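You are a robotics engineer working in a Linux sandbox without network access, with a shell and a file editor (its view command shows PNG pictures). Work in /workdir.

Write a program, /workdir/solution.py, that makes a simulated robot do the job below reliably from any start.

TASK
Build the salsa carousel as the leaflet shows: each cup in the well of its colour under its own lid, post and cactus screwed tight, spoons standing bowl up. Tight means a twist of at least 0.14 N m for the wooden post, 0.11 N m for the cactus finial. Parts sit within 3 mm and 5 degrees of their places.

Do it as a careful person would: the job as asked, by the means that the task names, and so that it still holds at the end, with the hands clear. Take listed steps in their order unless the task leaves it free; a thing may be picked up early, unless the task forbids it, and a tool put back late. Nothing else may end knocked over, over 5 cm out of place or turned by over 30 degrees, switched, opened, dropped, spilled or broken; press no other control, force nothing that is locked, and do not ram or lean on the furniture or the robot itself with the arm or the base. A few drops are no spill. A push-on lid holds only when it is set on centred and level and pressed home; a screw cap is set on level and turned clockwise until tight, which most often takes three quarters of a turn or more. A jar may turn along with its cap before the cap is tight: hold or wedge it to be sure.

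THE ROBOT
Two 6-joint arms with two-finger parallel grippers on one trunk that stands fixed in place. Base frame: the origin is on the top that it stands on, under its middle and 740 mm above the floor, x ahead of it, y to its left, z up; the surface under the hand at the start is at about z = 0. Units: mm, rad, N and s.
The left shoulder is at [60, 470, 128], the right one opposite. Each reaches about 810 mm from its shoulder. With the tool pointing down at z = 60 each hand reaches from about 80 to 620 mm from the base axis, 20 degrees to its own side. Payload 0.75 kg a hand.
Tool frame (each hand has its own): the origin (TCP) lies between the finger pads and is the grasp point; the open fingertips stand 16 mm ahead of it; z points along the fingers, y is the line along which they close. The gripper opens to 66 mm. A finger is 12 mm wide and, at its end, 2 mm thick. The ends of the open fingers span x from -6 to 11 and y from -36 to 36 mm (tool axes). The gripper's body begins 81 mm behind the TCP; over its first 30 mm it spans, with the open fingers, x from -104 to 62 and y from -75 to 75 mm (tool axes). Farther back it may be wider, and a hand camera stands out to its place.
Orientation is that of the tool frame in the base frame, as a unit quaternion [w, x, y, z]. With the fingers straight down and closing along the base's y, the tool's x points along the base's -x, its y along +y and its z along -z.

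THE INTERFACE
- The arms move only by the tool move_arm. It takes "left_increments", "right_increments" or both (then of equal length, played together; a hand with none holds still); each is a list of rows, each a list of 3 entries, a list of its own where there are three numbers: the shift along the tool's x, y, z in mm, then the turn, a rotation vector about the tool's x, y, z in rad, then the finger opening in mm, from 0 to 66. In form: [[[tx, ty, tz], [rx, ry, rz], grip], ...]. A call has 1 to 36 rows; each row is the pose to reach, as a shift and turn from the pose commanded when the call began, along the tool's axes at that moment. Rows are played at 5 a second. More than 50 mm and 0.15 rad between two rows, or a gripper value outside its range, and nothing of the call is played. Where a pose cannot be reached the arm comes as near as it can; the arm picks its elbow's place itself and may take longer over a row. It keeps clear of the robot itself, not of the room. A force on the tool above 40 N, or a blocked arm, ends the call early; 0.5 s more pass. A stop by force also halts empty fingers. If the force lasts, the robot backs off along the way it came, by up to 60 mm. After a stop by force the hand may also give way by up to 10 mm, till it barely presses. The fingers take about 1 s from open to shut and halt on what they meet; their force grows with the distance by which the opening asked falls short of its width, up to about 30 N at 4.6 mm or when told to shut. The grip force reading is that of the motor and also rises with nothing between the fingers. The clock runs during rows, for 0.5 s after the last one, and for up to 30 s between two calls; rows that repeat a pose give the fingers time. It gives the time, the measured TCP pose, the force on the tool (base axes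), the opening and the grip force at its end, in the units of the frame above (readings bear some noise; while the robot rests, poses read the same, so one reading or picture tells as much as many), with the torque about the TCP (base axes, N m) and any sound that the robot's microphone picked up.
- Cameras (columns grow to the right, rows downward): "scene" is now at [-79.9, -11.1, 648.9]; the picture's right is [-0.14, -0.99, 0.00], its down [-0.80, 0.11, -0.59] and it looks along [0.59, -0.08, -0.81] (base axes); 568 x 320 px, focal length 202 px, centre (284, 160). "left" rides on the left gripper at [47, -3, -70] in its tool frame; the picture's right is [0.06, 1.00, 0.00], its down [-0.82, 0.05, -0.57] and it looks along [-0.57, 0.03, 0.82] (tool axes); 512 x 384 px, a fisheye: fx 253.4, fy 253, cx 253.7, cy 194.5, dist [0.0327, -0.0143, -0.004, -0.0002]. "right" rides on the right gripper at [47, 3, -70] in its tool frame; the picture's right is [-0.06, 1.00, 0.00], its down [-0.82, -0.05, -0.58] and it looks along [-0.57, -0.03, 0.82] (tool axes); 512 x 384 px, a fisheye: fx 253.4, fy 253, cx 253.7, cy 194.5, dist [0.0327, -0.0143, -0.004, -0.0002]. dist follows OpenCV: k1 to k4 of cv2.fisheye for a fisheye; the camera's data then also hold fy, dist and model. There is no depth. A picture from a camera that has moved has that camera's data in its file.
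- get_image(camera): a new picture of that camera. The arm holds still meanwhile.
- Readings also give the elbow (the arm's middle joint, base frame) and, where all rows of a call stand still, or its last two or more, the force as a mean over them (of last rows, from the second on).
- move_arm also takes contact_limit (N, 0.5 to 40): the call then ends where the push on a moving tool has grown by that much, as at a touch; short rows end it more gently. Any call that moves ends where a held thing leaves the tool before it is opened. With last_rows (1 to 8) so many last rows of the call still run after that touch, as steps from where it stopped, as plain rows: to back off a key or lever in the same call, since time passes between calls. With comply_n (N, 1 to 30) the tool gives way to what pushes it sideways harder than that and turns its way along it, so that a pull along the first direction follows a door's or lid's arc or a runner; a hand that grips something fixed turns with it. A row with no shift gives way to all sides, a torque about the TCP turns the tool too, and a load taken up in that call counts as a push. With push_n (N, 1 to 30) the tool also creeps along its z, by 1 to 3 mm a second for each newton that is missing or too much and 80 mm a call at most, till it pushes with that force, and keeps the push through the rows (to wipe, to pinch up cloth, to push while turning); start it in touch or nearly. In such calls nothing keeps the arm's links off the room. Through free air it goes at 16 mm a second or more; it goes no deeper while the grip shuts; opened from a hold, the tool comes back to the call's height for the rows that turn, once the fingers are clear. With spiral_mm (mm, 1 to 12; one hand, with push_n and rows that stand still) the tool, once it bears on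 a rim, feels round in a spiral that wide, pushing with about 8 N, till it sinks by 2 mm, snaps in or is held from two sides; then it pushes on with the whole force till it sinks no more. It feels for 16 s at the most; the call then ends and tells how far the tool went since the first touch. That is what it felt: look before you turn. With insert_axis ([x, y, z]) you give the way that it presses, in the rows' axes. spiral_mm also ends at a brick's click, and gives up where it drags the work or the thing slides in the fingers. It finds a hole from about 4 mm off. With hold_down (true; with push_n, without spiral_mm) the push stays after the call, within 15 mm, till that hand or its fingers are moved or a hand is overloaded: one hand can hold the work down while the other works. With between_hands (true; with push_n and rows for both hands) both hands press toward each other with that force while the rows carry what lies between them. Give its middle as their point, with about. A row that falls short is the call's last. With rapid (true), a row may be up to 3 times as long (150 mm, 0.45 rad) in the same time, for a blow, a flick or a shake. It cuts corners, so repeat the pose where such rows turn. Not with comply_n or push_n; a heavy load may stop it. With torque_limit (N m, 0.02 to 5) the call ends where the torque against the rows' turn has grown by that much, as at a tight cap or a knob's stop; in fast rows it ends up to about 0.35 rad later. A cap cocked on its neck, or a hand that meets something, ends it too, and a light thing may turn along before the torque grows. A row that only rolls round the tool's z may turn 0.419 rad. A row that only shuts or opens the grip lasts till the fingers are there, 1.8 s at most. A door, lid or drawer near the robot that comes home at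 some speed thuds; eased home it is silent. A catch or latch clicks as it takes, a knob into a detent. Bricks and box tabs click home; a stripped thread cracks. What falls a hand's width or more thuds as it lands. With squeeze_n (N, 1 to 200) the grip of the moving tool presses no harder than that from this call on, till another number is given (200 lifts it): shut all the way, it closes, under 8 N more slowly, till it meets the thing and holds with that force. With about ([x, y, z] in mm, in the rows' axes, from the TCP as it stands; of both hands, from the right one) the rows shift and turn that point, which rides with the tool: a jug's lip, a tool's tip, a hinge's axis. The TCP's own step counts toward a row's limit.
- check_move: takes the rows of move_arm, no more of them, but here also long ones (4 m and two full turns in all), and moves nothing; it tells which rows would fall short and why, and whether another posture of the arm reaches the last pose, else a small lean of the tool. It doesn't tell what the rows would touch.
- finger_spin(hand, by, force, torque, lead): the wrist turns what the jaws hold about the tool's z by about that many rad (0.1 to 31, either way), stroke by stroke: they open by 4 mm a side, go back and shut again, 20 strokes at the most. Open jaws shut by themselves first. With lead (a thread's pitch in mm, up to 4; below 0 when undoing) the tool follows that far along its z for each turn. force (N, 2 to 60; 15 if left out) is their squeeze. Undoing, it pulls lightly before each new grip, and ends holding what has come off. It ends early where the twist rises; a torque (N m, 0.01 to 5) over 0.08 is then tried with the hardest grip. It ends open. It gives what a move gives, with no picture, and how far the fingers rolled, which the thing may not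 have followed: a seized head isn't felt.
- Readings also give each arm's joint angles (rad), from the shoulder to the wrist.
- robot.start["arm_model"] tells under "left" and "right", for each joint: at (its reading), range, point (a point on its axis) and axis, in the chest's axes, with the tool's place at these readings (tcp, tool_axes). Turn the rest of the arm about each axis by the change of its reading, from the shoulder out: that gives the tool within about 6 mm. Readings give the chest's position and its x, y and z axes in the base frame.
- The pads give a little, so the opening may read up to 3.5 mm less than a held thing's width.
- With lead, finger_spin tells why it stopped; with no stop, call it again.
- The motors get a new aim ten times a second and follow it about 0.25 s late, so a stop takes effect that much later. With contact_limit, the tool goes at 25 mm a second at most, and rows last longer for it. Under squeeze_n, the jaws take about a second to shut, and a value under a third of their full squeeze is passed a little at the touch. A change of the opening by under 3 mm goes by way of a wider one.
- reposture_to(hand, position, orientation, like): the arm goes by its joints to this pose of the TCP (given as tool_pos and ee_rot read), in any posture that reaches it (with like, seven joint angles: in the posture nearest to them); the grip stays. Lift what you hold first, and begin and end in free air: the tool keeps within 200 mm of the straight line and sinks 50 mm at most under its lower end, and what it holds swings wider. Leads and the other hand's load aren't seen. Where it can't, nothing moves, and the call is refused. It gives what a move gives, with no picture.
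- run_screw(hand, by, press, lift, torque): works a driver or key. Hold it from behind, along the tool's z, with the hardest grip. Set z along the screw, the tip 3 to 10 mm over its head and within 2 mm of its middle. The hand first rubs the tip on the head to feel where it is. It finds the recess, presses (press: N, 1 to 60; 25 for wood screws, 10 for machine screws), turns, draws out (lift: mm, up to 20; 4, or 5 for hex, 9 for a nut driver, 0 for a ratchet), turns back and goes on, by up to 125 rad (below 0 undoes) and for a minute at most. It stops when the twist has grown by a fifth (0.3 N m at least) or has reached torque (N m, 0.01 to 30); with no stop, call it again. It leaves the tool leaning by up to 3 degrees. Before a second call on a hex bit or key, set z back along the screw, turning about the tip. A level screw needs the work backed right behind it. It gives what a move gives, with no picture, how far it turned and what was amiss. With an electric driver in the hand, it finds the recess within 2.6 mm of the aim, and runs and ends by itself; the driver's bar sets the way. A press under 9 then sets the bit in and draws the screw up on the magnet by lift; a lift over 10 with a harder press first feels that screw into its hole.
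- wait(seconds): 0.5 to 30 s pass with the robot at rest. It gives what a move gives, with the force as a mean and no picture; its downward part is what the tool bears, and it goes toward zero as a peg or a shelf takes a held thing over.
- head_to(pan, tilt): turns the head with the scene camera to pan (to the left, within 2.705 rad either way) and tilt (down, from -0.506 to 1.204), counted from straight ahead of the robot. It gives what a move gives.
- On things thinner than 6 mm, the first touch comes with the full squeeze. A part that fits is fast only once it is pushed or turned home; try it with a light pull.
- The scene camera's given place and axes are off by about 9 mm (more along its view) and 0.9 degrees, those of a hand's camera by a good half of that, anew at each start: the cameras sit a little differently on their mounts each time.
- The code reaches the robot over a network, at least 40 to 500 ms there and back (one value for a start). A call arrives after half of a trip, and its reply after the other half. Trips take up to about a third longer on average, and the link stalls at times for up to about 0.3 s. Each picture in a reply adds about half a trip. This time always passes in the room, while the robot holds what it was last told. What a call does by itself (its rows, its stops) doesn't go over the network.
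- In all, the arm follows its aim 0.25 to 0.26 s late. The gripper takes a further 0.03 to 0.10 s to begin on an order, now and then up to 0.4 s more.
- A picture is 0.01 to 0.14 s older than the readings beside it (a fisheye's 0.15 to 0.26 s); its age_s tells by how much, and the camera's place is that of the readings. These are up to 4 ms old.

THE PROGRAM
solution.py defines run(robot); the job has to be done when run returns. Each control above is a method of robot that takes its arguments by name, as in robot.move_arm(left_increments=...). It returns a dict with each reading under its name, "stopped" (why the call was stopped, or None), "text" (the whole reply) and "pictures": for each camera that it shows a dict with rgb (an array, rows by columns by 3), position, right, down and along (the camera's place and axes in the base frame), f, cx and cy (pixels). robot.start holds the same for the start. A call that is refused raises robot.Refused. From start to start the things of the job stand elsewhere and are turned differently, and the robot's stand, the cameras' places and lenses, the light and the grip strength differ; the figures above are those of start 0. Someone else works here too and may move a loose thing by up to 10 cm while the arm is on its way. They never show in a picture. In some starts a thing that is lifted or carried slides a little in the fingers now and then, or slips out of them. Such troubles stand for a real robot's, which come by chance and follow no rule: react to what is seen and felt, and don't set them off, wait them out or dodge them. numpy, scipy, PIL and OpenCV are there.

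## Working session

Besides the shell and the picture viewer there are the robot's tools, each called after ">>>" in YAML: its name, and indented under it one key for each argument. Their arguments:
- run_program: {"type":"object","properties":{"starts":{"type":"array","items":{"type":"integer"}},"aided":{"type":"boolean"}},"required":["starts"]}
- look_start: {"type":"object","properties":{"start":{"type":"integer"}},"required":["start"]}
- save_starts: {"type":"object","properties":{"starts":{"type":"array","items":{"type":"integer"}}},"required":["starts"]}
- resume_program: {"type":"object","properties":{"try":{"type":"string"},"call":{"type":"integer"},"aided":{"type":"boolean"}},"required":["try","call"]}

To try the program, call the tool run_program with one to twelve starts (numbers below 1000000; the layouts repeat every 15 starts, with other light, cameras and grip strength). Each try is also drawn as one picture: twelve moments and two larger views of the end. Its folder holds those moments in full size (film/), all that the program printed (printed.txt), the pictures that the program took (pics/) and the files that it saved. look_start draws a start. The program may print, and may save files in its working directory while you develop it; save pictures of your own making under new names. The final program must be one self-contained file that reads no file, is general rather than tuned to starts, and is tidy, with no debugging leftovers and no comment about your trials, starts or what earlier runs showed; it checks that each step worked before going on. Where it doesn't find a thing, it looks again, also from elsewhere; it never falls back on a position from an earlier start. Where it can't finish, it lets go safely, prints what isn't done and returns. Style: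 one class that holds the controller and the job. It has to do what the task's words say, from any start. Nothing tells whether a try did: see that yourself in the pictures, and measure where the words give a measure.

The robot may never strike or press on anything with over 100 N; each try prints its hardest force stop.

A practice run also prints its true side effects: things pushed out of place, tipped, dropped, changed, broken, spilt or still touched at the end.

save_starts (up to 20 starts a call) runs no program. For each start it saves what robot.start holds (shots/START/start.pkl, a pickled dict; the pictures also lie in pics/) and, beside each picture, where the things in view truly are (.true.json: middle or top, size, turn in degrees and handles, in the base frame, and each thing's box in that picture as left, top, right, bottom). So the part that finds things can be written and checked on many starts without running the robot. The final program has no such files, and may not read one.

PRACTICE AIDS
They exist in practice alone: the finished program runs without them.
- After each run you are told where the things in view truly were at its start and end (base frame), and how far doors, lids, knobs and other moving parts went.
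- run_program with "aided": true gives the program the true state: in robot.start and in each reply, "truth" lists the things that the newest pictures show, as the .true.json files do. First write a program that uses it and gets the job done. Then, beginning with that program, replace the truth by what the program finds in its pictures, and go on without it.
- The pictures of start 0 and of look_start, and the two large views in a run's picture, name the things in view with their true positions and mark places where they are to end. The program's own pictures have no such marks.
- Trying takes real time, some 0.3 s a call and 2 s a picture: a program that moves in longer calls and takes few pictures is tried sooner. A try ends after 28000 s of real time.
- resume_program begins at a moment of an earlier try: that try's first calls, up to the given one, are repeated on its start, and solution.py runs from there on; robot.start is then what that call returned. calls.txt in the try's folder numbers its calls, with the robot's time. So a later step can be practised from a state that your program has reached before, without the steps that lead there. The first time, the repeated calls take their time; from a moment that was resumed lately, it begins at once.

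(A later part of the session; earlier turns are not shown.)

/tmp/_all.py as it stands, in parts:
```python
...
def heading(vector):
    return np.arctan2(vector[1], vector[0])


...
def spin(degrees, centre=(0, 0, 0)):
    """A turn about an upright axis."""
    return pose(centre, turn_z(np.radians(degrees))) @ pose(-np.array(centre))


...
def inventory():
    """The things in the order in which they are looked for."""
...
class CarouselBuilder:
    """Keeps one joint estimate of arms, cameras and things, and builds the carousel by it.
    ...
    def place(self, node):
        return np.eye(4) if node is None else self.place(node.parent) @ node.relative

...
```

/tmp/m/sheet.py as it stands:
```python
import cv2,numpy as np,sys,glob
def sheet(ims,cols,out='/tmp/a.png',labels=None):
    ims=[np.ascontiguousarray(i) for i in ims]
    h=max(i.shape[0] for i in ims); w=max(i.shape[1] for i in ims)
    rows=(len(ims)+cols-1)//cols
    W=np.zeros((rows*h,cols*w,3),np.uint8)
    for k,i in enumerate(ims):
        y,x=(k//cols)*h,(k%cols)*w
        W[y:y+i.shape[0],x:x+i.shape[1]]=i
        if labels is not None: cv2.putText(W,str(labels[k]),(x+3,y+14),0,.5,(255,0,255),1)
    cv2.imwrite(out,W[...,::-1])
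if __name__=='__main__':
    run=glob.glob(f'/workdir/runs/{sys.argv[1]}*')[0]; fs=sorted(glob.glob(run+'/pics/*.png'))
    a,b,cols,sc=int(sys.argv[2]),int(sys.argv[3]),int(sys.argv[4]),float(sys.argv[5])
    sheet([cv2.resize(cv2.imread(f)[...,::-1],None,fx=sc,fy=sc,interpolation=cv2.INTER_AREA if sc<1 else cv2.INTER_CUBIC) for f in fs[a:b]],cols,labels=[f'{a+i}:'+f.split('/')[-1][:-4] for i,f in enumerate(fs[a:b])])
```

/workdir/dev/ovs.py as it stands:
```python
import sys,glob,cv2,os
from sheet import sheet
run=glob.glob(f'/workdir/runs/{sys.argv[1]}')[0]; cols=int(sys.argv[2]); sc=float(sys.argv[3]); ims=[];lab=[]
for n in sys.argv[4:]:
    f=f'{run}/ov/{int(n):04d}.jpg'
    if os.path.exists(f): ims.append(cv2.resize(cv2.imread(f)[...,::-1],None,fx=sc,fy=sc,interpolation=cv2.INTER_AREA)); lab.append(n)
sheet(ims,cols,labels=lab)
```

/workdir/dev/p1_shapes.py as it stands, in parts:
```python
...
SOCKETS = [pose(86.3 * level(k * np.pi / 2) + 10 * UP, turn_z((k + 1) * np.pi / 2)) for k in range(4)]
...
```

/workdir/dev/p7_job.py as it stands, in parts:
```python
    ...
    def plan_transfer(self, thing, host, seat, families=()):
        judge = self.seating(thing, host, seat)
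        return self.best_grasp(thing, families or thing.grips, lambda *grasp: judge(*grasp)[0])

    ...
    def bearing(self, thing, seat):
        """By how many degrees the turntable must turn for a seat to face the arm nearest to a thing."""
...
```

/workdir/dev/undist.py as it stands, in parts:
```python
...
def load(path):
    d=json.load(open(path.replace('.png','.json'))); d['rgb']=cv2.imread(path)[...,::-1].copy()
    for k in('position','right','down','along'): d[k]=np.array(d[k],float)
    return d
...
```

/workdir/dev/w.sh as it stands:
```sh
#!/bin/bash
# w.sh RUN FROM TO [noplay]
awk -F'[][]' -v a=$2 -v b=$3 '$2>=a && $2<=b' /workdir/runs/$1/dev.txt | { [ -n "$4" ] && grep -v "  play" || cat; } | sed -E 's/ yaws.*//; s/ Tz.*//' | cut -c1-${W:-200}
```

View /tmp/a.png

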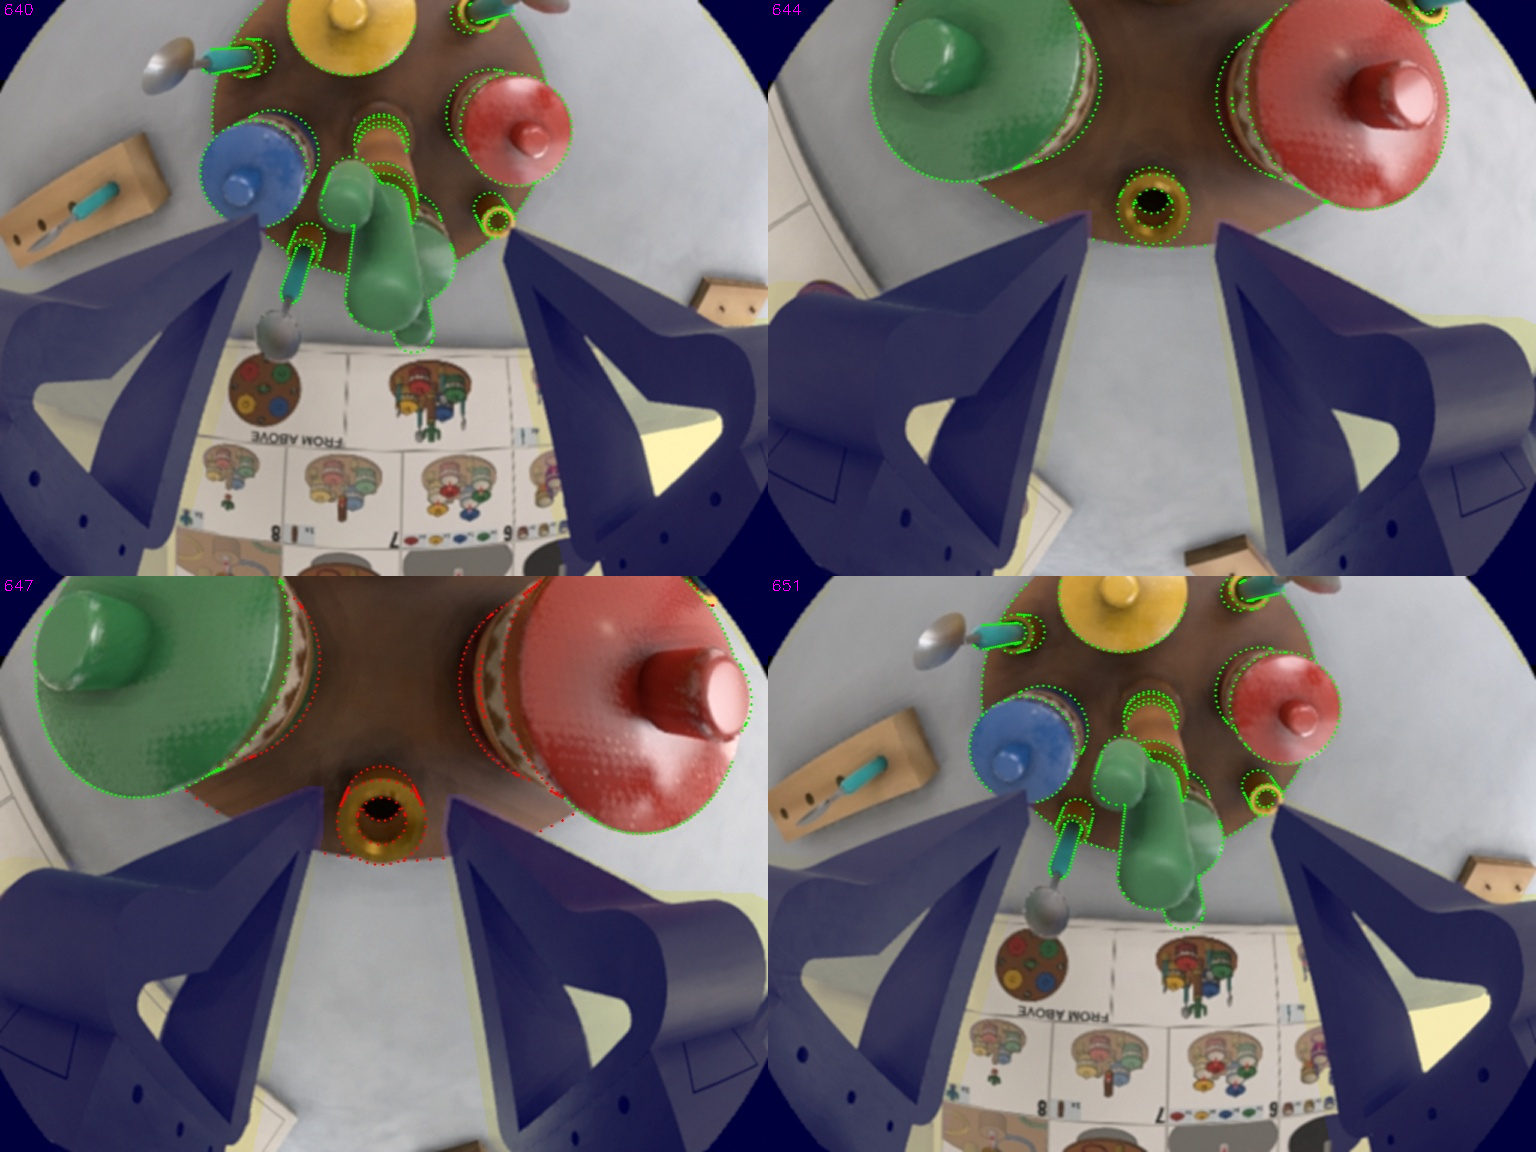

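```bash
cd /workdir/dev; cat lib.py; cat > t_sp.py <<'EOF'
from lib import *
b=CarouselBuilder.__new__(CarouselBuilder); b.__dict__.update(pickle.load(open(sys.argv[1],'rb')))
fresh={d['name']:d for d in inventory()}
for n,t in b.things.items():
    if t.seat is not None: t.seat=min(fresh[n]['seats'],key=lambda x:abs(x-t.seat).sum())
    t.__dict__.update(fresh[n])
tt=b.things['turntable']; r0=tt.relative; b.setbacks=0
print(b.place(tt)[:3,3], np.degrees(heading(b.place(tt)[:3,0])), {n:b.place(t)[:3,3].round() for n,t in b.things.items() if n in('rack','leaflet','peg block')})
for d in range(-180,180,15):
    tt.relative=r0; out=[]
    seat=SOCKETS[0]; o=(b.place(tt)@seat)[:3,3]-b.place(tt)[:3,3]
    tt.relative=r0@spin(d-np.degrees(heading(o)))
    for s in b.spoons:
        if s.seat is not None: continue
        p=b.plan_transfer(s,tt,seat); out.append(p and f'{p.arm.name[0]}{np.degrees(np.arccos(-p.grasp[2,2])):.0f}/{p.cost:.1f}')
    print(d,round(b.bearing(b.spoons[0],seat)),out,flush=True)
EOF
python3 t_sp.py ../runs/018_start48/ck_0598.pkl; grep -n "SOCKETS =" -B2 -A4 p1_shapes.py; grep -n "^SPOON" -A6 p1_shapes.py
```

```text
import os,pickle,glob,time,json,sys
os.environ.setdefault('OMP_NUM_THREADS','1'); os.environ.setdefault('OPENBLAS_NUM_THREADS','1')
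_d=os.path.dirname(os.path.abspath(__file__))
def source(): return ''.join(open(f).read() for f in sorted(glob.glob(_d+'/p[0-9]_*.py')))
open('/tmp/_all.py','w').write(source())
exec(compile(source(),'/tmp/_all.py','exec'))
from sheet import sheet
np.set_printoptions(precision=2,suppress=True,linewidth=200)
def Rq(q): return Rotation.from_quat([q[1],q[2],q[3],q[0]]).as_matrix()
def loadlog(run): return pickle.load(open(glob.glob(f'/workdir/runs/{run}'+('' if run.endswith('/') else '*/')+'log.pkl')[0],'rb'))
TRUE={'turntable':'wooden turntable','foot':'carousel foot','ring':'glide ring','collar':'brass collar'}
for c in WELL_COLOURS: TRUE[c+' cup']=c+' salsa cup'; TRUE[c+' lid']=c+' cup lid'
def overlay(b,view,z=1.5):
    im=cv2.resize(np.clip(view.rgb,0,255).astype(np.uint8),None,fx=z,fy=z,interpolation=cv2.INTER_CUBIC)
    bl=cv2.resize(view.blind.astype(np.uint8),im.shape[1::-1],interpolation=cv2.INTER_NEAREST)>0; im[bl]=im[bl]//2+np.array([0,0,60],np.uint8)
    view.pose=b.place(view.camera)
    for t in b.things.values():
        if not t.found: continue
        w=b.place(t); e=body_edges(view,t.body,w,b.scene(but=[t])); col={True:(0,255,0),False:(255,0,0),None:(255,0,255)}[getattr(t,'seen',None)]
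        for u in project(view,apply(w,e.points)): cv2.circle(im,(int(((u[0]+.5)*z-.5)*16),int(((u[1]+.5)*z-.5)*16)),12,col,-1,cv2.LINE_AA,4)
    return im
def rundir(run): return glob.glob(f'/workdir/runs/{run}'+('' if run.endswith('/') else '*/'))[0]
def pictures(run):
    """(call, camera, picture, last readings) of a dev run."""
    L=loadlog(run); fs=[f for f in sorted(glob.glob(rundir(run)+'pics/*.png'),key=lambda f:int(os.path.basename(f).split('_')[0])) if not os.path.basename(f).startswith('000')]; out=[]; last=None
    fs=fs[len(fs)-sum(e[1]=='get_image' for e in L):]
    for e in L:
        if e[1]=='get_image':
            c=e[2]['camera']; p=dict(e[3]['pictures'][c]); f=fs[len(out)]; assert c in f; p['file']=f; out.append((e[0],c,p,last))
        elif e[1] in('move_arm','head_to','wait','finger_spin'): last=e[3]
    return out
def loadrgb(p): p=dict(p); p['rgb']=cv2.imread(p['file'])[...,::-1].copy(); return p
[177.71  29.23  21.93] -61.957137676703915 {'rack': array([ 464., -125.,    0.]), 'peg block': array([ 387., -227.,    0.]), 'leaflet': array([441., -29.,   4.])}
-180 77 [None, None, None, 'r36/6.1']
-165 62 [None, None, 'r48/11.1', 'r36/5.6']
-150 47 [None, None, 'r48/11.2', 'r36/5.4']
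-135 32 [None, None, 'r48/11.3', 'r36/5.4']
-120 17 [None, None, 'r48/10.0', 'r36/5.3']
-105 2 [None, None, 'r48/10.2', 'r36/4.9']
-90 -13 [None, None, 'r48/11.4', 'r36/4.7']
-75 -28 [None, None, 'r48/10.1', 'r36/4.4']
-60 -43 [None, None, 'r48/10.0', 'r36/4.2']
-45 -58 [None, None, None, 'r36/4.6']
-30 -73 [None, None, None, 'r36/4.7']
-15 -88 [None, None, None, 'r36/4.8']
0 -103 [None, None, None, 'r36/4.8']
15 -118 [None, None, None, 'r36/4.8']
30 -133 [None, None, None, 'l36/5.2']
45 -148 [None, None, None, 'l36/5.1']
60 -163 [None, None, None, 'l36/4.8']
75 -178 [None, None, None, 'l36/4.6']
90 167 [None, None, None, 'l36/4.7']
105 152 [None, None, None, 'l36/5.1']
120 137 [None, None, None, 'l36/5.2']
135 122 [None, None, None, 'l36/5.2']
150 107 [None, None, None, 'l48/7.7']
165 92 [None, None, None, None]
12-WELL_COLOURS = ("yellow", "blue", "green", "red")
13-WELLS = [67.3 * level(np.pi / 4 + k * np.pi / 2) + 10 * UP for k in range(4)]
14:SOCKETS = [pose(86.3 * level(k * np.pi / 2) + 10 * UP, turn_z((k + 1) * np.pi / 2)) for k in range(4)]
15-RACK_HOLES = [pose((x, 0, 8)) for x in (-75, -25, 25, 75)]
16-SIDEWAYS = turn([0, np.pi / 2, 0])
17-
18-
113:SPOON = make_body(lathe([(0, 0, "teal"), (4, 0), (5.4, 2), (5.4, 66), (4, 70), (2, 70)]), rod(2, 70, 84, "mixed"),
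114-                  *[rod(11.5, -4, 4, "mixed", (0, 0, z), turn([-np.pi / 2, 0, 0])) for z in (95, 105)])
115-RACK = make_body(slab((200, 56, 30), "pine", (0, 0, 15)))
116-PEG_BLOCK = make_body(slab((140, 56, 15), "pine", (0, 0, 7.5)), *[rod(3, 15, 27, "pine", (x, 0, 0)) for x in (-36, 36)])
```

```bash
cd /workdir/dev; W=250 ./w.sh 018_start48 0 45 noplay; grep -n "rack\|peg block" ../runs/018_start48/dev.txt | grep -v "look" | head -20; ls ../runs/018_start48/ov | head -20
```

```text
[12] search scene turntable False [0. 0. 0.] 1.0
[12] search scene foot True [170.6  28.3   0. ] 1.0
[12] search scene rack False [0. 0. 0.] 1.0
[12] search scene peg block True [ 381.5 -237.5    0. ] 1.0
[12] search scene leaflet True [434.5 -34.7   3.8] 1.0
[12] search scene yellow lid True [ 191. -309.    0.] 1.0
[12] search scene yellow cup True [311.1 -95.9   0. ] 1.0
[12] search scene blue lid True [308.7  10.    0. ] 1.0
[12] search scene blue cup True [  81.9 -111.     0. ] 1.0
[12] search scene green lid True [  82.6 -331.9    0. ] 1.0
[12] search scene green cup True [ 231.1 -439.9    0. ] 1.0
[12] search scene red lid True [ 242.3 -200.6    0. ] 1.0
[12] search scene red cup False [0. 0. 0.] 1.0
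[12] search scene cactus True [437.3 370.8   0. ] 1.0
[12] search scene post False [0. 0. 0.] 1.0
[12] search scene ring False [0. 0. 0.] 1.0
[12] search scene collar True [220.4 362.7   0. ] 1.0
[12] search scene turntable False [0. 0. 0.] 1.0
[12] search scene rack True [ 452.4 -140.3    0. ] 1.0
[12] search scene red cup True [ 466.1 -320.9    0. ] 1.0
[12] search scene post True [366.2 490.2  11.5] 0.0
[12] search scene ring True [294.6 206.9   0. ] 1.0
[12] search scene turntable True [415.3 417.5   0. ] 1.0
[13] CHECKPOINT left 17 t 29.5 cpu 31 wall 106
[15] look left ['turntable'] False cactus:0.68/9.2/1.1 FAIL:turntable  turntable err [373.3 166.5   0. ] tilt 0/0.0
[17] look left ['turntable'] False cactus:0.66/4.9/2.0 FAIL:turntable,post  turntable err [373.3 166.5   0. ] tilt 0/0.0
[17] LOSE turntable
[17] search left turntable True [324.3 390.3   0. ] 1.0
[17] LOSE turntable
[19] look left ['foot'] True foot:0.92/16.5/2.0 blue cup:0.89/7.6/0.4 yellow cup:0.97/0.7/0.1 blue lid:1.00/0.8/0.1 red lid:1.00/1.6/0.4 FAIL:turntable  foot err [-4.7 -0.3 -0.5] tilt 0/0.0
[22] look right ['rack'] True rack:0.52/15.8/14.3 peg block:0.81/31.6/2.0 yellow cup:0.71/11.6/1.5 red lid:1.00/6.0/1.9 FAIL:turntable,third spoon,fourth spoon 
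[24] look right ['yellow lid'] True green cup:0.88/7.8/0.8 yellow lid:1.00/4.7/0.9 green lid:0.92/1.3/0.3 red lid:1.00/3.1/1.2 FAIL:turntable  yellow lid err [-5.7  0.8 -0. ] tilt 0/0.0
[26] look right ['red cup'] True fourth spoon:0.64/6.1/2.4 red cup:1.00/8.2/1.3 FAIL:turntable,peg block  red cup err [-4.1 -0.6 -0. ] tilt 0/0.0
[29] look left ['post'] False cactus:0.92/1.0/0.3 ring:0.86/2.0/0.4 FAIL:turntable,post 
[31] look left ['post'] False  FAIL:turntable,post 
[31] LOSE post
[31] search left post True [377.2 450.1   0. ] 1.0
[31] LOSE post
[33] look left ['collar'] True collar:0.83/2.5/0.3 FAIL:turntable,post  collar err [-2.1  0.7 -0. ] tilt 0/0.0
[35] search left turntable True [430.1 417.6   0. ] 1.0
[37] look left ['turntable'] False cactus:0.68/0.7/0.9 FAIL:turntable,post  turntable err [388.1 166.6   0. ] tilt 0/0.0
[37] LOSE turntable
[37] search left turntable True [326.8 393.4  -0. ] 1.0
[37] LOSE turntable
[40] search scene turntable True [ 44.6 251.2   0. ] 1.0
[42] look left ['turntable'] True turntable:0.92/5.4/6.5 FAIL:post  turntable err [-2.7  1.2  0.4] tilt 0/0.4
[44] search left post True [340.1 447.6   0. ] 1.0
9:[12] search scene rack False [0. 0. 0.] 1.0
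10:[12] search scene peg block True [ 381.5 -237.5    0. ] 1.0
25:[12] search scene rack True [ 452.4 -140.3    0. ] 1.0
0012.jpg
0015.jpg
0017.jpg
0019.jpg
0022.jpg
0024.jpg
0026.jpg
0029.jpg
0031.jpg
0033.jpg
0037.jpg
0042.jpg
0046.jpg
0048.jpg
0050.jpg
0053.jpg
0056.jpg
0058.jpg
0060.jpg
0072.jpg
```

```bash
cd /workdir/dev; python3 ovs.py 018_start48 2 1.0 12 22 26 46; cat p2_vision.py
```

```text
# ---------------------------------------------------------------------------------------------
# Vision. Things are found by matching drawn templates, and measured by fitting their edges.
# A scene is a list of (body, pose).

OPPONENT = np.array([[0.25, 0.25, 0.25], [0.71, -0.71, 0], [0.41, 0.41, -0.82]], np.float32)
RGB = np.array(list(COLOURS.values()), np.float32)
TABLE_LOW, TABLE_HIGH = np.array([-40, -620]), np.array([660, 650])


def tint(rgb):
    """Log brightness and two hues that hardly change with the light."""
    total = rgb.sum(-1, keepdims=True) + 40
    return np.concatenate([0.2 * np.log(total), rgb @ OPPONENT[1:].T * 2 / total], -1).astype(np.float32)


TINTS = tint(RGB) - tint(RGB[0])


def make_view(picture):
    rgb = np.asarray(picture["rgb"]).astype(np.float32)
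    axes = rotation_of(np.stack([picture["right"], picture["down"], picture["along"]], 1))
    dist = picture["dist"] if picture.get("model") == "fisheye" else None
    unlit = cv2.morphologyEx((cv2.blur(rgb, (5, 5)).max(2) < 9).astype(np.uint8), cv2.MORPH_OPEN, np.ones((9, 9)))
    return SimpleNamespace(
        pose=pose(picture["position"], axes), rgb=rgb, dist=dist, blind=cv2.dilate(unlit, np.ones((11, 11))) > 0,
        focal=np.array([picture["f"], picture.get("fy", picture["f"])]), centre=np.array([picture["cx"], picture["cy"]]))


def fisheye_stretch(dist, angle):
    square = angle * angle
    return 1 + square * (dist[0] + square * (dist[1] + square * (dist[2] + square * dist[3])))


def project(view, points):
    local = (points - view.pose[:3, 3]) @ view.pose[:3, :3]
    if view.dist is None:
        return view.centre + view.focal * local[..., :2] / np.maximum(local[..., 2:], 1e-3)
    radius = np.hypot(local[..., :1], local[..., 1:2]) + 1e-9
    angle = np.minimum(np.arctan2(radius, local[..., 2:]), 1.6)
    return view.centre + view.focal * local[..., :2] / radius * angle * fisheye_stretch(view.dist, angle)


def rays(view, pixels):
    plane = (np.asarray(pixels, float) - view.centre) / view.focal
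    radius = np.hypot(plane[..., :1], plane[..., 1:]) + 1e-12
    angle = np.arctan(radius) if view.dist is None else np.minimum(radius, 1.6)
    for _ in range(0 if view.dist is None else 3):
        angle = np.minimum(radius / fisheye_stretch(view.dist, angle), 1.6)
    return np.concatenate([plane * np.sin(angle) / radius, np.cos(angle)], -1) @ view.pose[:3, :3].T


def at_height(view, pixels, height):
    direction, eye = rays(view, pixels), view.pose[:3, 3]
    return eye + direction * (height - eye[2]) / np.minimum(direction[..., 2:], -1e-3)


def on_table(points):
    return ((points[..., :2] > TABLE_LOW) & (points[..., :2] < TABLE_HIGH)).all(-1)


def pixel_grid(left, top, columns, rows, step):
    return np.stack(np.meshgrid(left + step * np.arange(columns), top + step * np.arange(rows)), -1)


def visible(view, pixels):
    rows, columns = view.blind.shape
    x, y = pixels[..., 0], pixels[..., 1]
    blind = view.blind[np.clip(y, 0, rows - 1).astype(int), np.clip(x, 0, columns - 1).astype(int)]
    return (x > 2) & (x < columns - 3) & (y > 2) & (y < rows - 3) & ~blind


def blind_out(view, points, margin, spared=0):
    """Leaves the hull of these points out of every measurement, but for the spared pixels."""
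    ahead = points[(points - view.pose[:3, 3]) @ view.pose[:3, 2] > 5]
    if len(ahead) > 2:
        mask = np.zeros(view.blind.shape, np.uint8)
        hull = cv2.convexHull(np.clip(project(view, ahead), -3000, 3000).round().astype(np.int32))
        view.blind = view.blind | (cv2.dilate(cv2.fillConvexPoly(mask, hull, 1), np.ones((2 * margin + 1,) * 2)) > spared)


def develop(view):
    """Evens out the light and the colour cast, taking the bare table as grey."""
    small, (rows, columns) = view.rgb[2::4, 2::4], view.blind.shape
    places, hue = at_height(view, pixel_grid(2, 2, small.shape[1], small.shape[0], 4), 0), tint(small)
    bare = on_table(places) & ~view.blind[2::4, 2::4] & (np.hypot(hue[..., 1], hue[..., 2]) < 0.12)
    if bare.sum() < 100:
        bare = ~view.blind[2::4, 2::4]
    bare &= small.sum(2) > 0.55 * np.percentile(small.sum(2)[bare], 70)
    view.rgb = view.rgb * (RGB[0] / np.maximum(np.median(small[bare], 0), 20))
    view.image, hue = view.rgb @ OPPONENT.T, tint(view.rgb[2::4, 2::4])
    weight = (bare & (np.hypot(hue[..., 1], hue[..., 2]) < 0.05)).astype(np.float32)
    _, patches, details, _ = cv2.connectedComponentsWithStats(cv2.erode(weight, np.ones((2, 2))).astype(np.uint8))
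    wide = (patches > 0) & (details[patches, cv2.CC_STAT_AREA] > 60)
    view.table = cv2.convexHull(np.vstack([places[wide][:, :2], view.pose[:2, 3]]).astype(np.float32))
    ground = cv2.GaussianBlur((hue - tint(RGB[0])) * weight[..., None], (0, 0), 5)
    ground /= cv2.GaussianBlur(weight, (0, 0), 5)[..., None] + 0.02
    view.tint = (tint(view.rgb) - tint(RGB[0]) - cv2.resize(ground, (columns, rows))) * ~view.blind[..., None]
    smooth = cv2.GaussianBlur(view.image, (0, 0), 1.0)
    view.slope = np.stack(np.gradient(smooth, axis=(1, 0)), 2) * ~view.blind[..., None, None]


def off_table(view, point):
    """How far a point lies outside the table, as the picture shows it."""
    return max(-cv2.pointPolygonTest(view.table, (float(point[0]), float(point[1])), True), 0)


def hit_piece(piece, origin, directions):
    """Distance along each ray to the piece and the material there, in the piece's frame."""
    with np.errstate(all="ignore"):
        if piece.outline is None:
            planes = np.stack([(-piece.half - origin) / directions, (piece.half - origin) / directions])
            enter, leave = planes.min(0).max(1), planes.max(0).min(1)
            return np.where((enter < leave) & (enter > 0), enter, np.inf), np.full(len(enter), piece.material)
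        (r0, z0), (r1, z1), rise = piece.outline[:-1].T, piece.outline[1:].T, directions[:, 2:]
        slope = (r1 - r0) / np.where(z0 == z1, 1, z1 - z0)
        radius = r0 + slope * (origin[2] - z0)
        flat, across = (directions[:, :2] ** 2).sum(1)[:, None], (directions[:, :2] @ origin[:2])[:, None]
        a, b = flat - (slope * rise) ** 2, across - radius * slope * rise
        root = np.sqrt(b * b - a * (origin[:2] @ origin[:2] - radius ** 2))
        depth = np.full(a.shape, np.inf)
        for t in ((-b - root) / a, (-b + root) / a):
            height = origin[2] + t * rise
            depth = np.where((t > 0) & (t < depth) & ((height - z0) * (height - z1) <= 0), t, depth)
        t = (z0 - origin[2]) / rise
        r = np.sqrt(origin[:2] @ origin[:2] + 2 * t * across + t * t * flat)
        depth = np.where(z0 == z1, np.where((t > 0) & ((r - r0) * (r - r1) <= 0), t, np.inf), depth)
    return depth.min(1), piece.material[depth.argmin(1)]


def cast(view, pixels, scene):
    """The material, the number of the body and its distance at each pixel."""
    eye, directions = view.pose[:3, 3], rays(view, pixels.reshape(-1, 2))
    depth = np.full(len(directions), np.inf)
    material, owner = np.zeros(len(depth), int), np.full(len(depth), -1)

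    def passing(chosen, centre, radius):
        offset = centre - eye
        return chosen[offset @ offset - (directions[chosen] @ offset) ** 2 < radius ** 2]

    for number, (body, where) in enumerate(scene):
        near = passing(np.arange(len(depth)), apply(where, body.middle), body.bound)
        for piece in body.pieces if len(near) else ():
            frame = where @ piece.pose
            hits = passing(near, frame[:3, 3], np.linalg.norm(piece.half))
            if len(hits):
                found, made_of = hit_piece(piece, (eye - frame[:3, 3]) @ frame[:3, :3], directions[hits] @ frame[:3, :3])
                closer = found < depth[hits]
                hits = hits[closer]
                depth[hits], material[hits], owner[hits] = found[closer], made_of[closer], number
    return [array.reshape(pixels.shape[:-1]) for array in (material, owner, depth)]


def line_points(start, end, step):
    count = int(np.clip(np.linalg.norm(end - start) / step + 0.7, 1, 60))
    return start + ((np.arange(count) + 0.5) / count)[:, None] * (end - start), np.tile(unit(end - start), (count, 1))


def piece_contour(piece, eye, step):
    """Runs of points, with their tangents, where a piece may show an edge."""
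    if piece.outline is None:
        corners = np.array(list(product((-1, 1), repeat=3)))
        return [line_points(a * piece.half, b * piece.half, step)
                for a, b in combinations(corners, 2) if (a != b).sum() == 1]
    runs = []
    for radius, height in piece.outline[piece.outline[:, 0] > 0]:
        angles = np.linspace(0, 2 * np.pi, int(np.clip(2 * np.pi * radius / step, 12, 160)), endpoint=False)
        outward = np.stack([np.cos(angles), np.sin(angles), 0 * angles], 1)
        runs.append((radius * outward + height * UP, outward[:, [1, 0, 2]] * [-1, 1, 0]))
    for (r0, z0), (r1, z1) in zip(piece.outline[:-1], piece.outline[1:]):
        cosine = (r0 + (r1 - r0) * (eye[2] - z0) / (z1 - z0)) / (np.hypot(*eye[:2]) + 1e-9) if z0 != z1 else 1
        for side in (-1, 1) if abs(cosine) < 1 else ():
            outward = level(heading(eye) + side * np.arccos(cosine))
            runs.append(line_points(r0 * outward + z0 * UP, r1 * outward + z1 * UP, step))
    return runs


def edge_normals(view, points, tangents):
    pixels = project(view, points)
    along = unit(project(view, points + 0.05 * tangents) - pixels)
    return pixels, along[:, ::-1] * [1, -1]


def body_edges(view, body, where, others):
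    """The edges that a body should show, each with the step in colour across it."""
    eye, points, tangents = view.pose[:3, 3], [], []
    step = min(np.linalg.norm(apply(where, body.middle) - eye) * 4 / view.focal[0], body.bound / 6)
    for piece in body.pieces:
        for run, along in piece_contour(piece, apply(inverse(where @ piece.pose), eye), step):
            points.append(apply(piece.pose, run))
            tangents.append(along @ piece.pose[:3, :3].T)
    points = np.vstack(points)
    pixels, normals = edge_normals(view, apply(where, points), np.vstack(tangents) @ where[:3, :3].T)
    seen = visible(view, pixels)
    points, pixels, normals = points[seen], pixels[seen], normals[seen]
    sides = np.stack([-normals, normals])
    material, owner, depth = cast(view, pixels + 0.15 * sides, [(body, where), *others])
    x, y = (pixels + 1.5 * sides).round().astype(int).T
    glare = (view.rgb[y, x].min(2).T > 210) & (owner == 0) & (RGB[material].sum(2) < 600)
    contrast = (RGB[material[1]] - RGB[material[0]]) @ OPPONENT.T
    distance = np.linalg.norm(apply(where, points) - eye, axis=1)
    real = ((np.linalg.norm(contrast, axis=1) > 18) & (material != MATERIAL["mixed"]).all(0) & ~glare.any(0)
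            & (np.where(owner == 0, depth, np.inf).min(0) < np.inf) & (depth.min(0) > distance - 6))
    return SimpleNamespace(points=points[real], normals=normals[real], contrast=unit(contrast[real]))


def edge_strength(slope, contrast):
    """How much of a slope is the expected one. A shadow may hide the step in brightness, but not that in hue."""
    hue = contrast[..., 1:]
    strengths = [np.maximum((seen * wanted).sum(-1), 0) ** 2 / (np.linalg.norm(seen, axis=-1) + 1e-6) for seen, wanted in (
        (slope, contrast), (slope[..., 1:], unit(hue) * (np.linalg.norm(hue, axis=-1, keepdims=True) > 0.5)))]
    return np.maximum(strengths[0], 1.1 * strengths[1])


def seek_edges(view, pixels, edges, reach):
    """How far along each normal the likeliest edge lies, and how strong it is."""
    pitch = 0.5 if reach < 5 else 1.0
    offsets = np.arange(-reach - 2 * pitch, reach + 2.01 * pitch, pitch)
    line = pixels[:, None] + offsets[None, :, None] * edges.normals[:, None]
    profile = 0
    for aside in (-1, 0, 1):
        where = (line + aside * (edges.normals[:, None, ::-1] * [-1, 1])).astype(np.float32)
        profile = profile + cv2.remap(view.image, where, None, cv2.INTER_CUBIC, borderMode=cv2.BORDER_REPLICATE) / 3
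    slope = (profile[:, 2:] - profile[:, :-2]) / (2 * pitch)
    strength = edge_strength(slope, edges.contrast[:, None])
    before, at, after = strength[:, :-2], strength[:, 1:-1], strength[:, 2:]
    score = at * ((at >= after) & (at > before) & visible(view, line[:, 2:-2])) * np.exp(-0.5 * (offsets[2:-2] / reach) ** 2)
    best = np.arange(len(pixels)), score.argmax(1)
    curve = np.minimum(before[best] - 2 * at[best] + after[best], -1e-6)
    return offsets[2:-2][best[1]] + 0.5 * pitch * np.clip((before[best] - after[best]) / curve, -1, 1), score[best]


def pixel_jacobian(view, points, about):
    """The pixels of some points, and how a twist about a point moves them."""
    pixels = project(view, points)
    shift = np.stack([project(view, points + 0.01 * axis) - pixels for axis in np.eye(3)], 2) * 100
    return pixels, np.concatenate([shift, np.cross((points - about)[:, None], shift)], 2)


def best_shift(view, pixels, edges, spread):
    """The shift in the picture, likely under this spread, at which the edges show best."""
    reach = int(min(3 * np.sqrt(spread.diagonal().max()), 44) / 2) + 1
    shifts = pixel_grid(-2 * reach, -2 * reach, 2 * reach + 1, 2 * reach + 1, 2).reshape(-1, 2)
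    few = slice(None, None, len(pixels) // 90 + 1)
    spots = np.clip(pixels[few].round().astype(int) + shifts[:, None], 0, np.array(view.blind.shape[::-1]) - 1)
    slope = np.einsum("snac,na->snc", view.slope[spots[..., 1], spots[..., 0]], edges.normals[few].astype(np.float32))
    match = edge_strength(slope, edges.contrast[few])
    match /= match + 5
    return shifts[np.argmax(match.mean(1) - 0.006 * (shifts @ np.linalg.inv(spread) * shifts).sum(1))]


def fit_pose(view, find_edges, where, spread, coarse=(7,)):
    """Fits a pose, known to within this covariance of its twist, to the edges in the picture.

    Gives the pose, the information that the picture holds on it, and the share of edges that showed.
    """
    first, edges, prior = where, find_edges(where), np.linalg.inv(spread)
    result = SimpleNamespace(pose=where, information=None, share=0.0)
    if len(edges.points) < 12:
        return result
    pixels, jacobian = pixel_jacobian(view, apply(where, edges.points), where[:3, 3])
    mean = jacobian.mean(0)
    blur, reaches = mean @ spread @ mean.T + 0.25 * np.eye(2), (4, 2.5, 2)
    if blur.diagonal().max() > 3:
        where = twisted(where, spread @ mean.T @ np.linalg.solve(blur, best_shift(view, pixels, edges, blur)))
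        reaches = (*coarse, *reaches)
    for reach in reaches:
        if reach > 2 and where is not first:
            edges = find_edges(where)
        if len(edges.points) < 12:
            return result
        pixels = project(view, apply(where, edges.points))
        offsets, strength = seek_edges(view, pixels, edges, reach)
        target, trust = pixels + offsets[:, None] * edges.normals, np.clip(strength / 3 - 1, 0, 1)
        for scale in (reach / 2, reach / 3, reach / 4):
            pixels, jacobian = pixel_jacobian(view, apply(where, edges.points), where[:3, 3])
            jacobian, miss = np.einsum("na,nak->nk", edges.normals, jacobian), ((target - pixels) * edges.normals).sum(1)
            weight = trust / (1 + (miss / scale) ** 2) / (2 * scale) ** 2
            information, pull = jacobian.T @ (jacobian * weight[:, None]), jacobian.T @ (weight * miss)
            step = np.linalg.solve(information + prior, pull - prior @ twist_between(first, where))
            where = twisted(where, step)
    return SimpleNamespace(pose=where, information=information, pull=pull - information @ step,
                           share=np.mean((trust > 0.5) & (abs(miss) < 1.2)))


def likeness(tints, colour):
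    wanted = TINTS[MATERIAL[colour]]
    along = tints @ wanted / (wanted @ wanted)
    astray = np.linalg.norm(tints - along[..., None] * wanted, axis=-1) / np.linalg.norm(wanted)
    return np.clip(np.minimum(along, 1) - 1.5 * astray, 0, 1).astype(np.float32)


def colour_spots(view, colour, size, height, count):
    """Places on the table, at this height, that show the most of a colour."""
    columns, rows = (TABLE_HIGH - TABLE_LOW) // 3
    grid = np.dstack([pixel_grid(*TABLE_LOW, columns, rows, 3), np.full((rows, columns), height)])
    plan = cv2.remap(likeness(view.tint, colour) * ~view.blind, project(view, grid).astype(np.float32), None,
                     cv2.INTER_LINEAR)
    plan = cv2.GaussianBlur(plan, (0, 0), size / 6)
    peaks = (plan == cv2.dilate(plan, np.ones((int(size / 3) * 2 + 1,) * 2))) & (plan > 0.02)
    return [spot for spot in grid[peaks][np.argsort(-plan[peaks])] if off_table(view, spot) < 20][:count]


def match_template(view, scene, reach):
    """Slides a drawing of the scene over the picture, up to reach mm. Gives the best score and shift."""
    body, where = scene[0]
    centre = apply(where, body.middle)
    corners = project(view, np.vstack([apply(place, shape.points) for shape, place in scene]))
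    step = max(1, int(np.ptp(corners, axis=0).max() / 30))
    if step > 14:
        return 0.0, np.zeros(3)
    left, top = np.floor(corners.min(0)) - 5 * step
    columns, rows = (np.ptp(corners, axis=0) / step).astype(int) + 11
    material, owner, _ = cast(view, pixel_grid(left - step / 4, top - step / 4, 2 * columns, 2 * rows, step / 2), scene)
    drawing = cv2.GaussianBlur(cv2.resize(TINTS[material], (columns, rows), interpolation=cv2.INTER_AREA), (0, 0), 0.6)
    support = sum(cv2.dilate((owner[::2, ::2] >= 0).astype(np.float32), np.ones((size, size))) for size in (5, 11)) / 2
    slack = int(np.clip(reach * view.focal[0] / np.linalg.norm(centre - view.pose[:3, 3]) / step, 2, 40))
    fine = pixel_grid(left - (slack + 0.25) * step, top - (slack + 0.25) * step,
                      2 * (columns + 2 * slack), 2 * (rows + 2 * slack), step / 2).astype(np.float32)
    patch, shown = (cv2.resize(layer, None, fx=0.5, fy=0.5, interpolation=cv2.INTER_AREA) for layer in (
        cv2.remap(view.tint, fine, None, cv2.INTER_LINEAR), visible(view, fine).astype(np.float32)))
    energy = (cv2.matchTemplate((patch ** 2).sum(2) * shown, support, cv2.TM_CCORR)
              + cv2.matchTemplate(0.4 + 0.6 * shown, (drawing ** 2).sum(2), cv2.TM_CCORR))
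    score = 2 * cv2.matchTemplate(patch * shown[..., None], drawing, cv2.TM_CCORR) / (energy + 1e-6)
    _, best, _, spot = cv2.minMaxLoc(score)
    return best, at_height(view, project(view, centre) + (np.array(spot) - slack) * step, centre[2]) - centre
```

View /tmp/a.png

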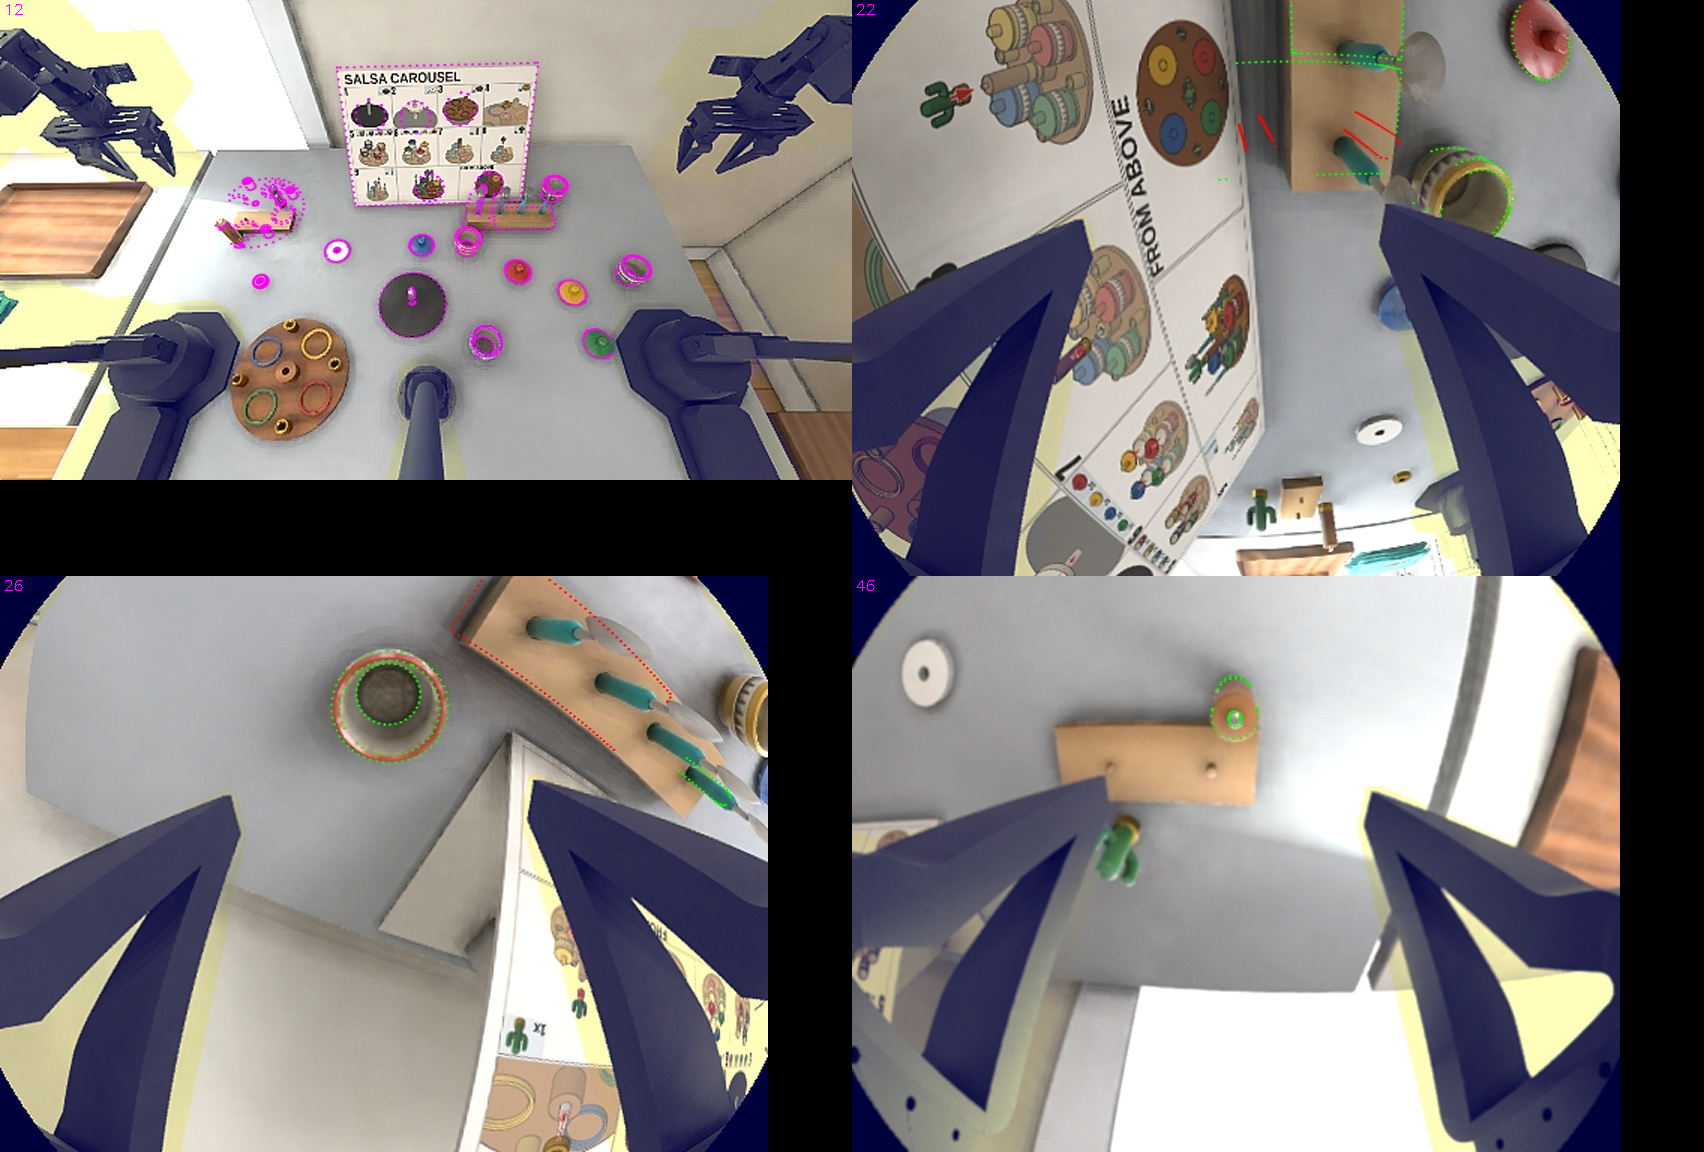

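```bash
cd /workdir/dev; cat t_survey.py; cat replay.py; sed -n 1,76p p1_shapes.py; ls ../shots | wc -l; ls ../shots | tr '\n' ' '
```

```text
from lib import *
class Fake:
    def __init__(s,L): s.start=L[0][1]; s.pics={e[1]:e for e in L if e[0]=='pic'}
    def head_to(s,**k): return s.pics['scene'][3]
    def get_image(s,camera): return {'pictures':{camera:s.pics[camera][2]}}
ims=[]
for s in map(int,sys.argv[1:]):
    f=Fake(loadlog(f'007_start{s}')); b=CarouselBuilder(f); t0=time.time(); b.survey()
    e=f.pics['scene'][4]; T={t['name']:t for t in (e['things'] if isinstance(e,dict) else e)}
    def errs(): return ' '.join(f"{n.replace(' ','')[:2]+n[-3:]}"+'L'*int(b.place(t)[2,2]<.9)+(f"/{np.linalg.norm(b.place(t)[:2,3]-T[TRUE[n]]['centre'][:2]):.0f}" if TRUE.get(n) in T else f"@{b.place(t)[0,3]:.0f},{b.place(t)[1,3]:.0f}" if n in('post','cactus','leaflet') else '') if t.found else n+':MISSING' for n,t in b.things.items() if t not in b.spoons)
    print(s,round(time.time()-t0,1),errs()); v=b.photograph(); im=overlay(b,v,1.4); cv2.polylines(im,[(project(v,np.pad(v.table[:,0],((0,0),(0,1))))*1.4).astype(np.int32)],True,(0,160,0),2); ims.append(im)
sheet([cv2.resize(i,None,fx=.66,fy=.66,interpolation=cv2.INTER_AREA) for i in ims],3,'/tmp/s%s.png'%sys.argv[1])
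"""replay.py RUN CKCALL LASTCALL : runs the present code from a checkpoint against the logged replies (moves may not match)."""
from lib import *
run_,first,last=sys.argv[1]+'/',int(sys.argv[2]),int(sys.argv[3])
L=[e for e in loadlog(run_) if e[1] not in('play','look') and e[0]>first]; P={n:p for n,c,p,l in pictures(run_)}
class Fake:
    start=pickle.load(open('/workdir/shots/1/start.pkl','rb')); Refused=ZeroDivisionError; i=0; last=None; b=None
    def __getattr__(s,name):
        def call(**k):
            if name=='get_image':
                while L[Fake.i][1]!=name: Fake.last=L[Fake.i][3]; Fake.b.read(Fake.last); Fake.i+=1
            elif L[Fake.i][1]!=name or (name=='move_arm' and {r[2] for v in k.values() if isinstance(v,list) for r in v}!={r[2] for v in L[Fake.i][2].values() if isinstance(v,list) for r in v} and Fake.last):
                Fake.b.robot.n-=1; return Fake.last
            e=L[Fake.i]; Fake.i+=1; r=dict(e[3]); Fake.b.robot.n=e[0]
            if e[0]>last: raise KeyError('end of replay')
            if name=='get_image': r['pictures']={k['camera']:loadrgb(P[e[0]])}
            else: Fake.last=r
            return r
        return call
out=f'/tmp/rp{sys.argv[1]}'; os.makedirs(out,exist_ok=True); os.chdir(out)
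exec(open('/workdir/dev/devwrap.py').read()); RESUME=f'{rundir(run_)}ck_{first:04d}.pkl'
Fake.b=b=dev_start(Fake(),RESUME)
_play=CarouselBuilder.play
def tolerant(s,arm,*a,**k):
    try: return _play(s,arm,*a,**k)
    except RuntimeError as e:
        if 'fell short' not in str(e): raise
        return Fake.last
CarouselBuilder.play=tolerant
try: b.build()
except (KeyError,IndexError) as e: print(repr(e))

# ---------------------------------------------------------------------------------------------
# Shapes of the parts, made of turned pieces and slabs. They serve both vision and planning.

COLOURS = dict(
    table=(170, 170, 170), red=(180, 80, 72), yellow=(215, 170, 70), green=(80, 132, 88), blue=(72, 100, 152),
    wood=(155, 105, 73), pine=(195, 158, 112), hole=(45, 28, 15), brass=(215, 175, 70), bronze=(115, 72, 20),
    white=(242, 238, 232), shade=(80, 72, 62), iron=(68, 66, 64), steel=(170, 170, 172), cream=(170, 163, 145),
    glaze=(128, 118, 102), teal=(55, 150, 140), paper=(215, 212, 200), print=(110, 75, 45), ivory=(222, 215, 194),
    olive=(72, 60, 20), beech=(190, 130, 88), mixed=(150, 145, 130))
MATERIAL = {name: number for number, name in enumerate(COLOURS)}
WELL_COLOURS = ("yellow", "blue", "green", "red")
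WELLS = [67.3 * level(np.pi / 4 + k * np.pi / 2) + 10 * UP for k in range(4)]
SOCKETS = [pose(86.3 * level(k * np.pi / 2) + 10 * UP, turn_z((k + 1) * np.pi / 2)) for k in range(4)]
RACK_HOLES = [pose((x, 0, 8)) for x in (-75, -25, 25, 75)]
SIDEWAYS = turn([0, np.pi / 2, 0])


def lathe(profile, position=(0, 0, 0), rotation=None):
    """A turned piece. Each entry is (radius, height), with the material where a new one begins."""
    outline = np.array([entry[:2] for entry in profile], float)
    names = []
    for entry in profile[:-1]:
        names.append(entry[2] if len(entry) > 2 else names[-1])
    radius, middle = outline[:, 0].max(), (outline[:, 1].min() + outline[:, 1].max()) / 2
    return SimpleNamespace(
        outline=outline - [0, middle], material=np.array([MATERIAL[name] for name in names]),
        pose=pose(position, rotation) @ pose(middle * UP), half=np.array([radius, radius, np.ptp(outline[:, 1]) / 2]))


def rod(radius, low, high, material, position=(0, 0, 0), rotation=None):
    return lathe([(0, low, material), (radius, low), (radius, high), (0, high)], position, rotation)


def slab(size, material, position, rotation=None):
    return SimpleNamespace(outline=None, material=MATERIAL[material], pose=pose(position, rotation),
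                           half=np.array(size) / 2)


def rim_points(piece):
    """Points round the two ends and the waist of a piece."""
    if piece.outline is None:
        return apply(piece.pose, np.array(list(product((-1, 1), repeat=3))) * piece.half)
    count = int(np.clip(piece.half[0] / 2, 8, 48))
    circle = np.array([level(angle) for angle in np.arange(count) * 2 * np.pi / count])
    heights = np.linspace(-1, 1, 2 + int(piece.half[2] / 8))
    return apply(piece.pose, np.vstack([(circle + height * UP) * piece.half for height in heights]))


def make_body(*pieces):
    points = np.vstack([rim_points(piece) for piece in pieces])
    middle = (points.min(0) + points.max(0)) / 2
    return SimpleNamespace(pieces=pieces, points=points, middle=middle,
                           bound=np.linalg.norm(points - middle, axis=1).max() + 1)


def turntable_body():
    wells = [lathe([(28, 0, colour), (28, 4.4), (23.7, 4.4), (23.25, 0)], place)
             for colour, place in zip(WELL_COLOURS, WELLS)]
    sockets = [lathe([(10.5, 0, "bronze"), (10.5, 23.4, "brass"), (7.5, 23.4), (5.9, 21.5, "hole"), (5.9, 0)],
                     place[:3, 3]) for place in SOCKETS]
    return make_body(lathe([(6.4, 0, "wood"), (105, 0), (105, 10), (18, 10)]),
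                     lathe([(18, 10, "wood"), (18, 34), (6.4, 34, "hole"), (6.4, 10), (6.4, 0)]), *wells, *sockets)


def cup_body(colour):
    return make_body(lathe([(0, 0, colour), (21.7, 0), (21.7, 5), (26, 12), (27.7, 21, "mixed"), (27.7, 28, "cream"),
                            (27.7, 37.2, colour), (28.2, 44), (26.2, 46), (24, 44.8, "glaze"), (23, 25),
                            (18.55, 2.6, "shade"), (0, 2.6)]))


def lid_body(colour):
    return make_body(lathe([(0, 0, "ivory"), (21, 0), (22.8, 6, colour), (27.8, 6), (27.8, 8.3), (7, 13)]),
                     lathe([(7, 13, colour), (7, 26.5), (5.5, 28), (0, 28)]))


15
0 1 10 11 12 13 14 2 3 4 5 6 7 8 9 
```

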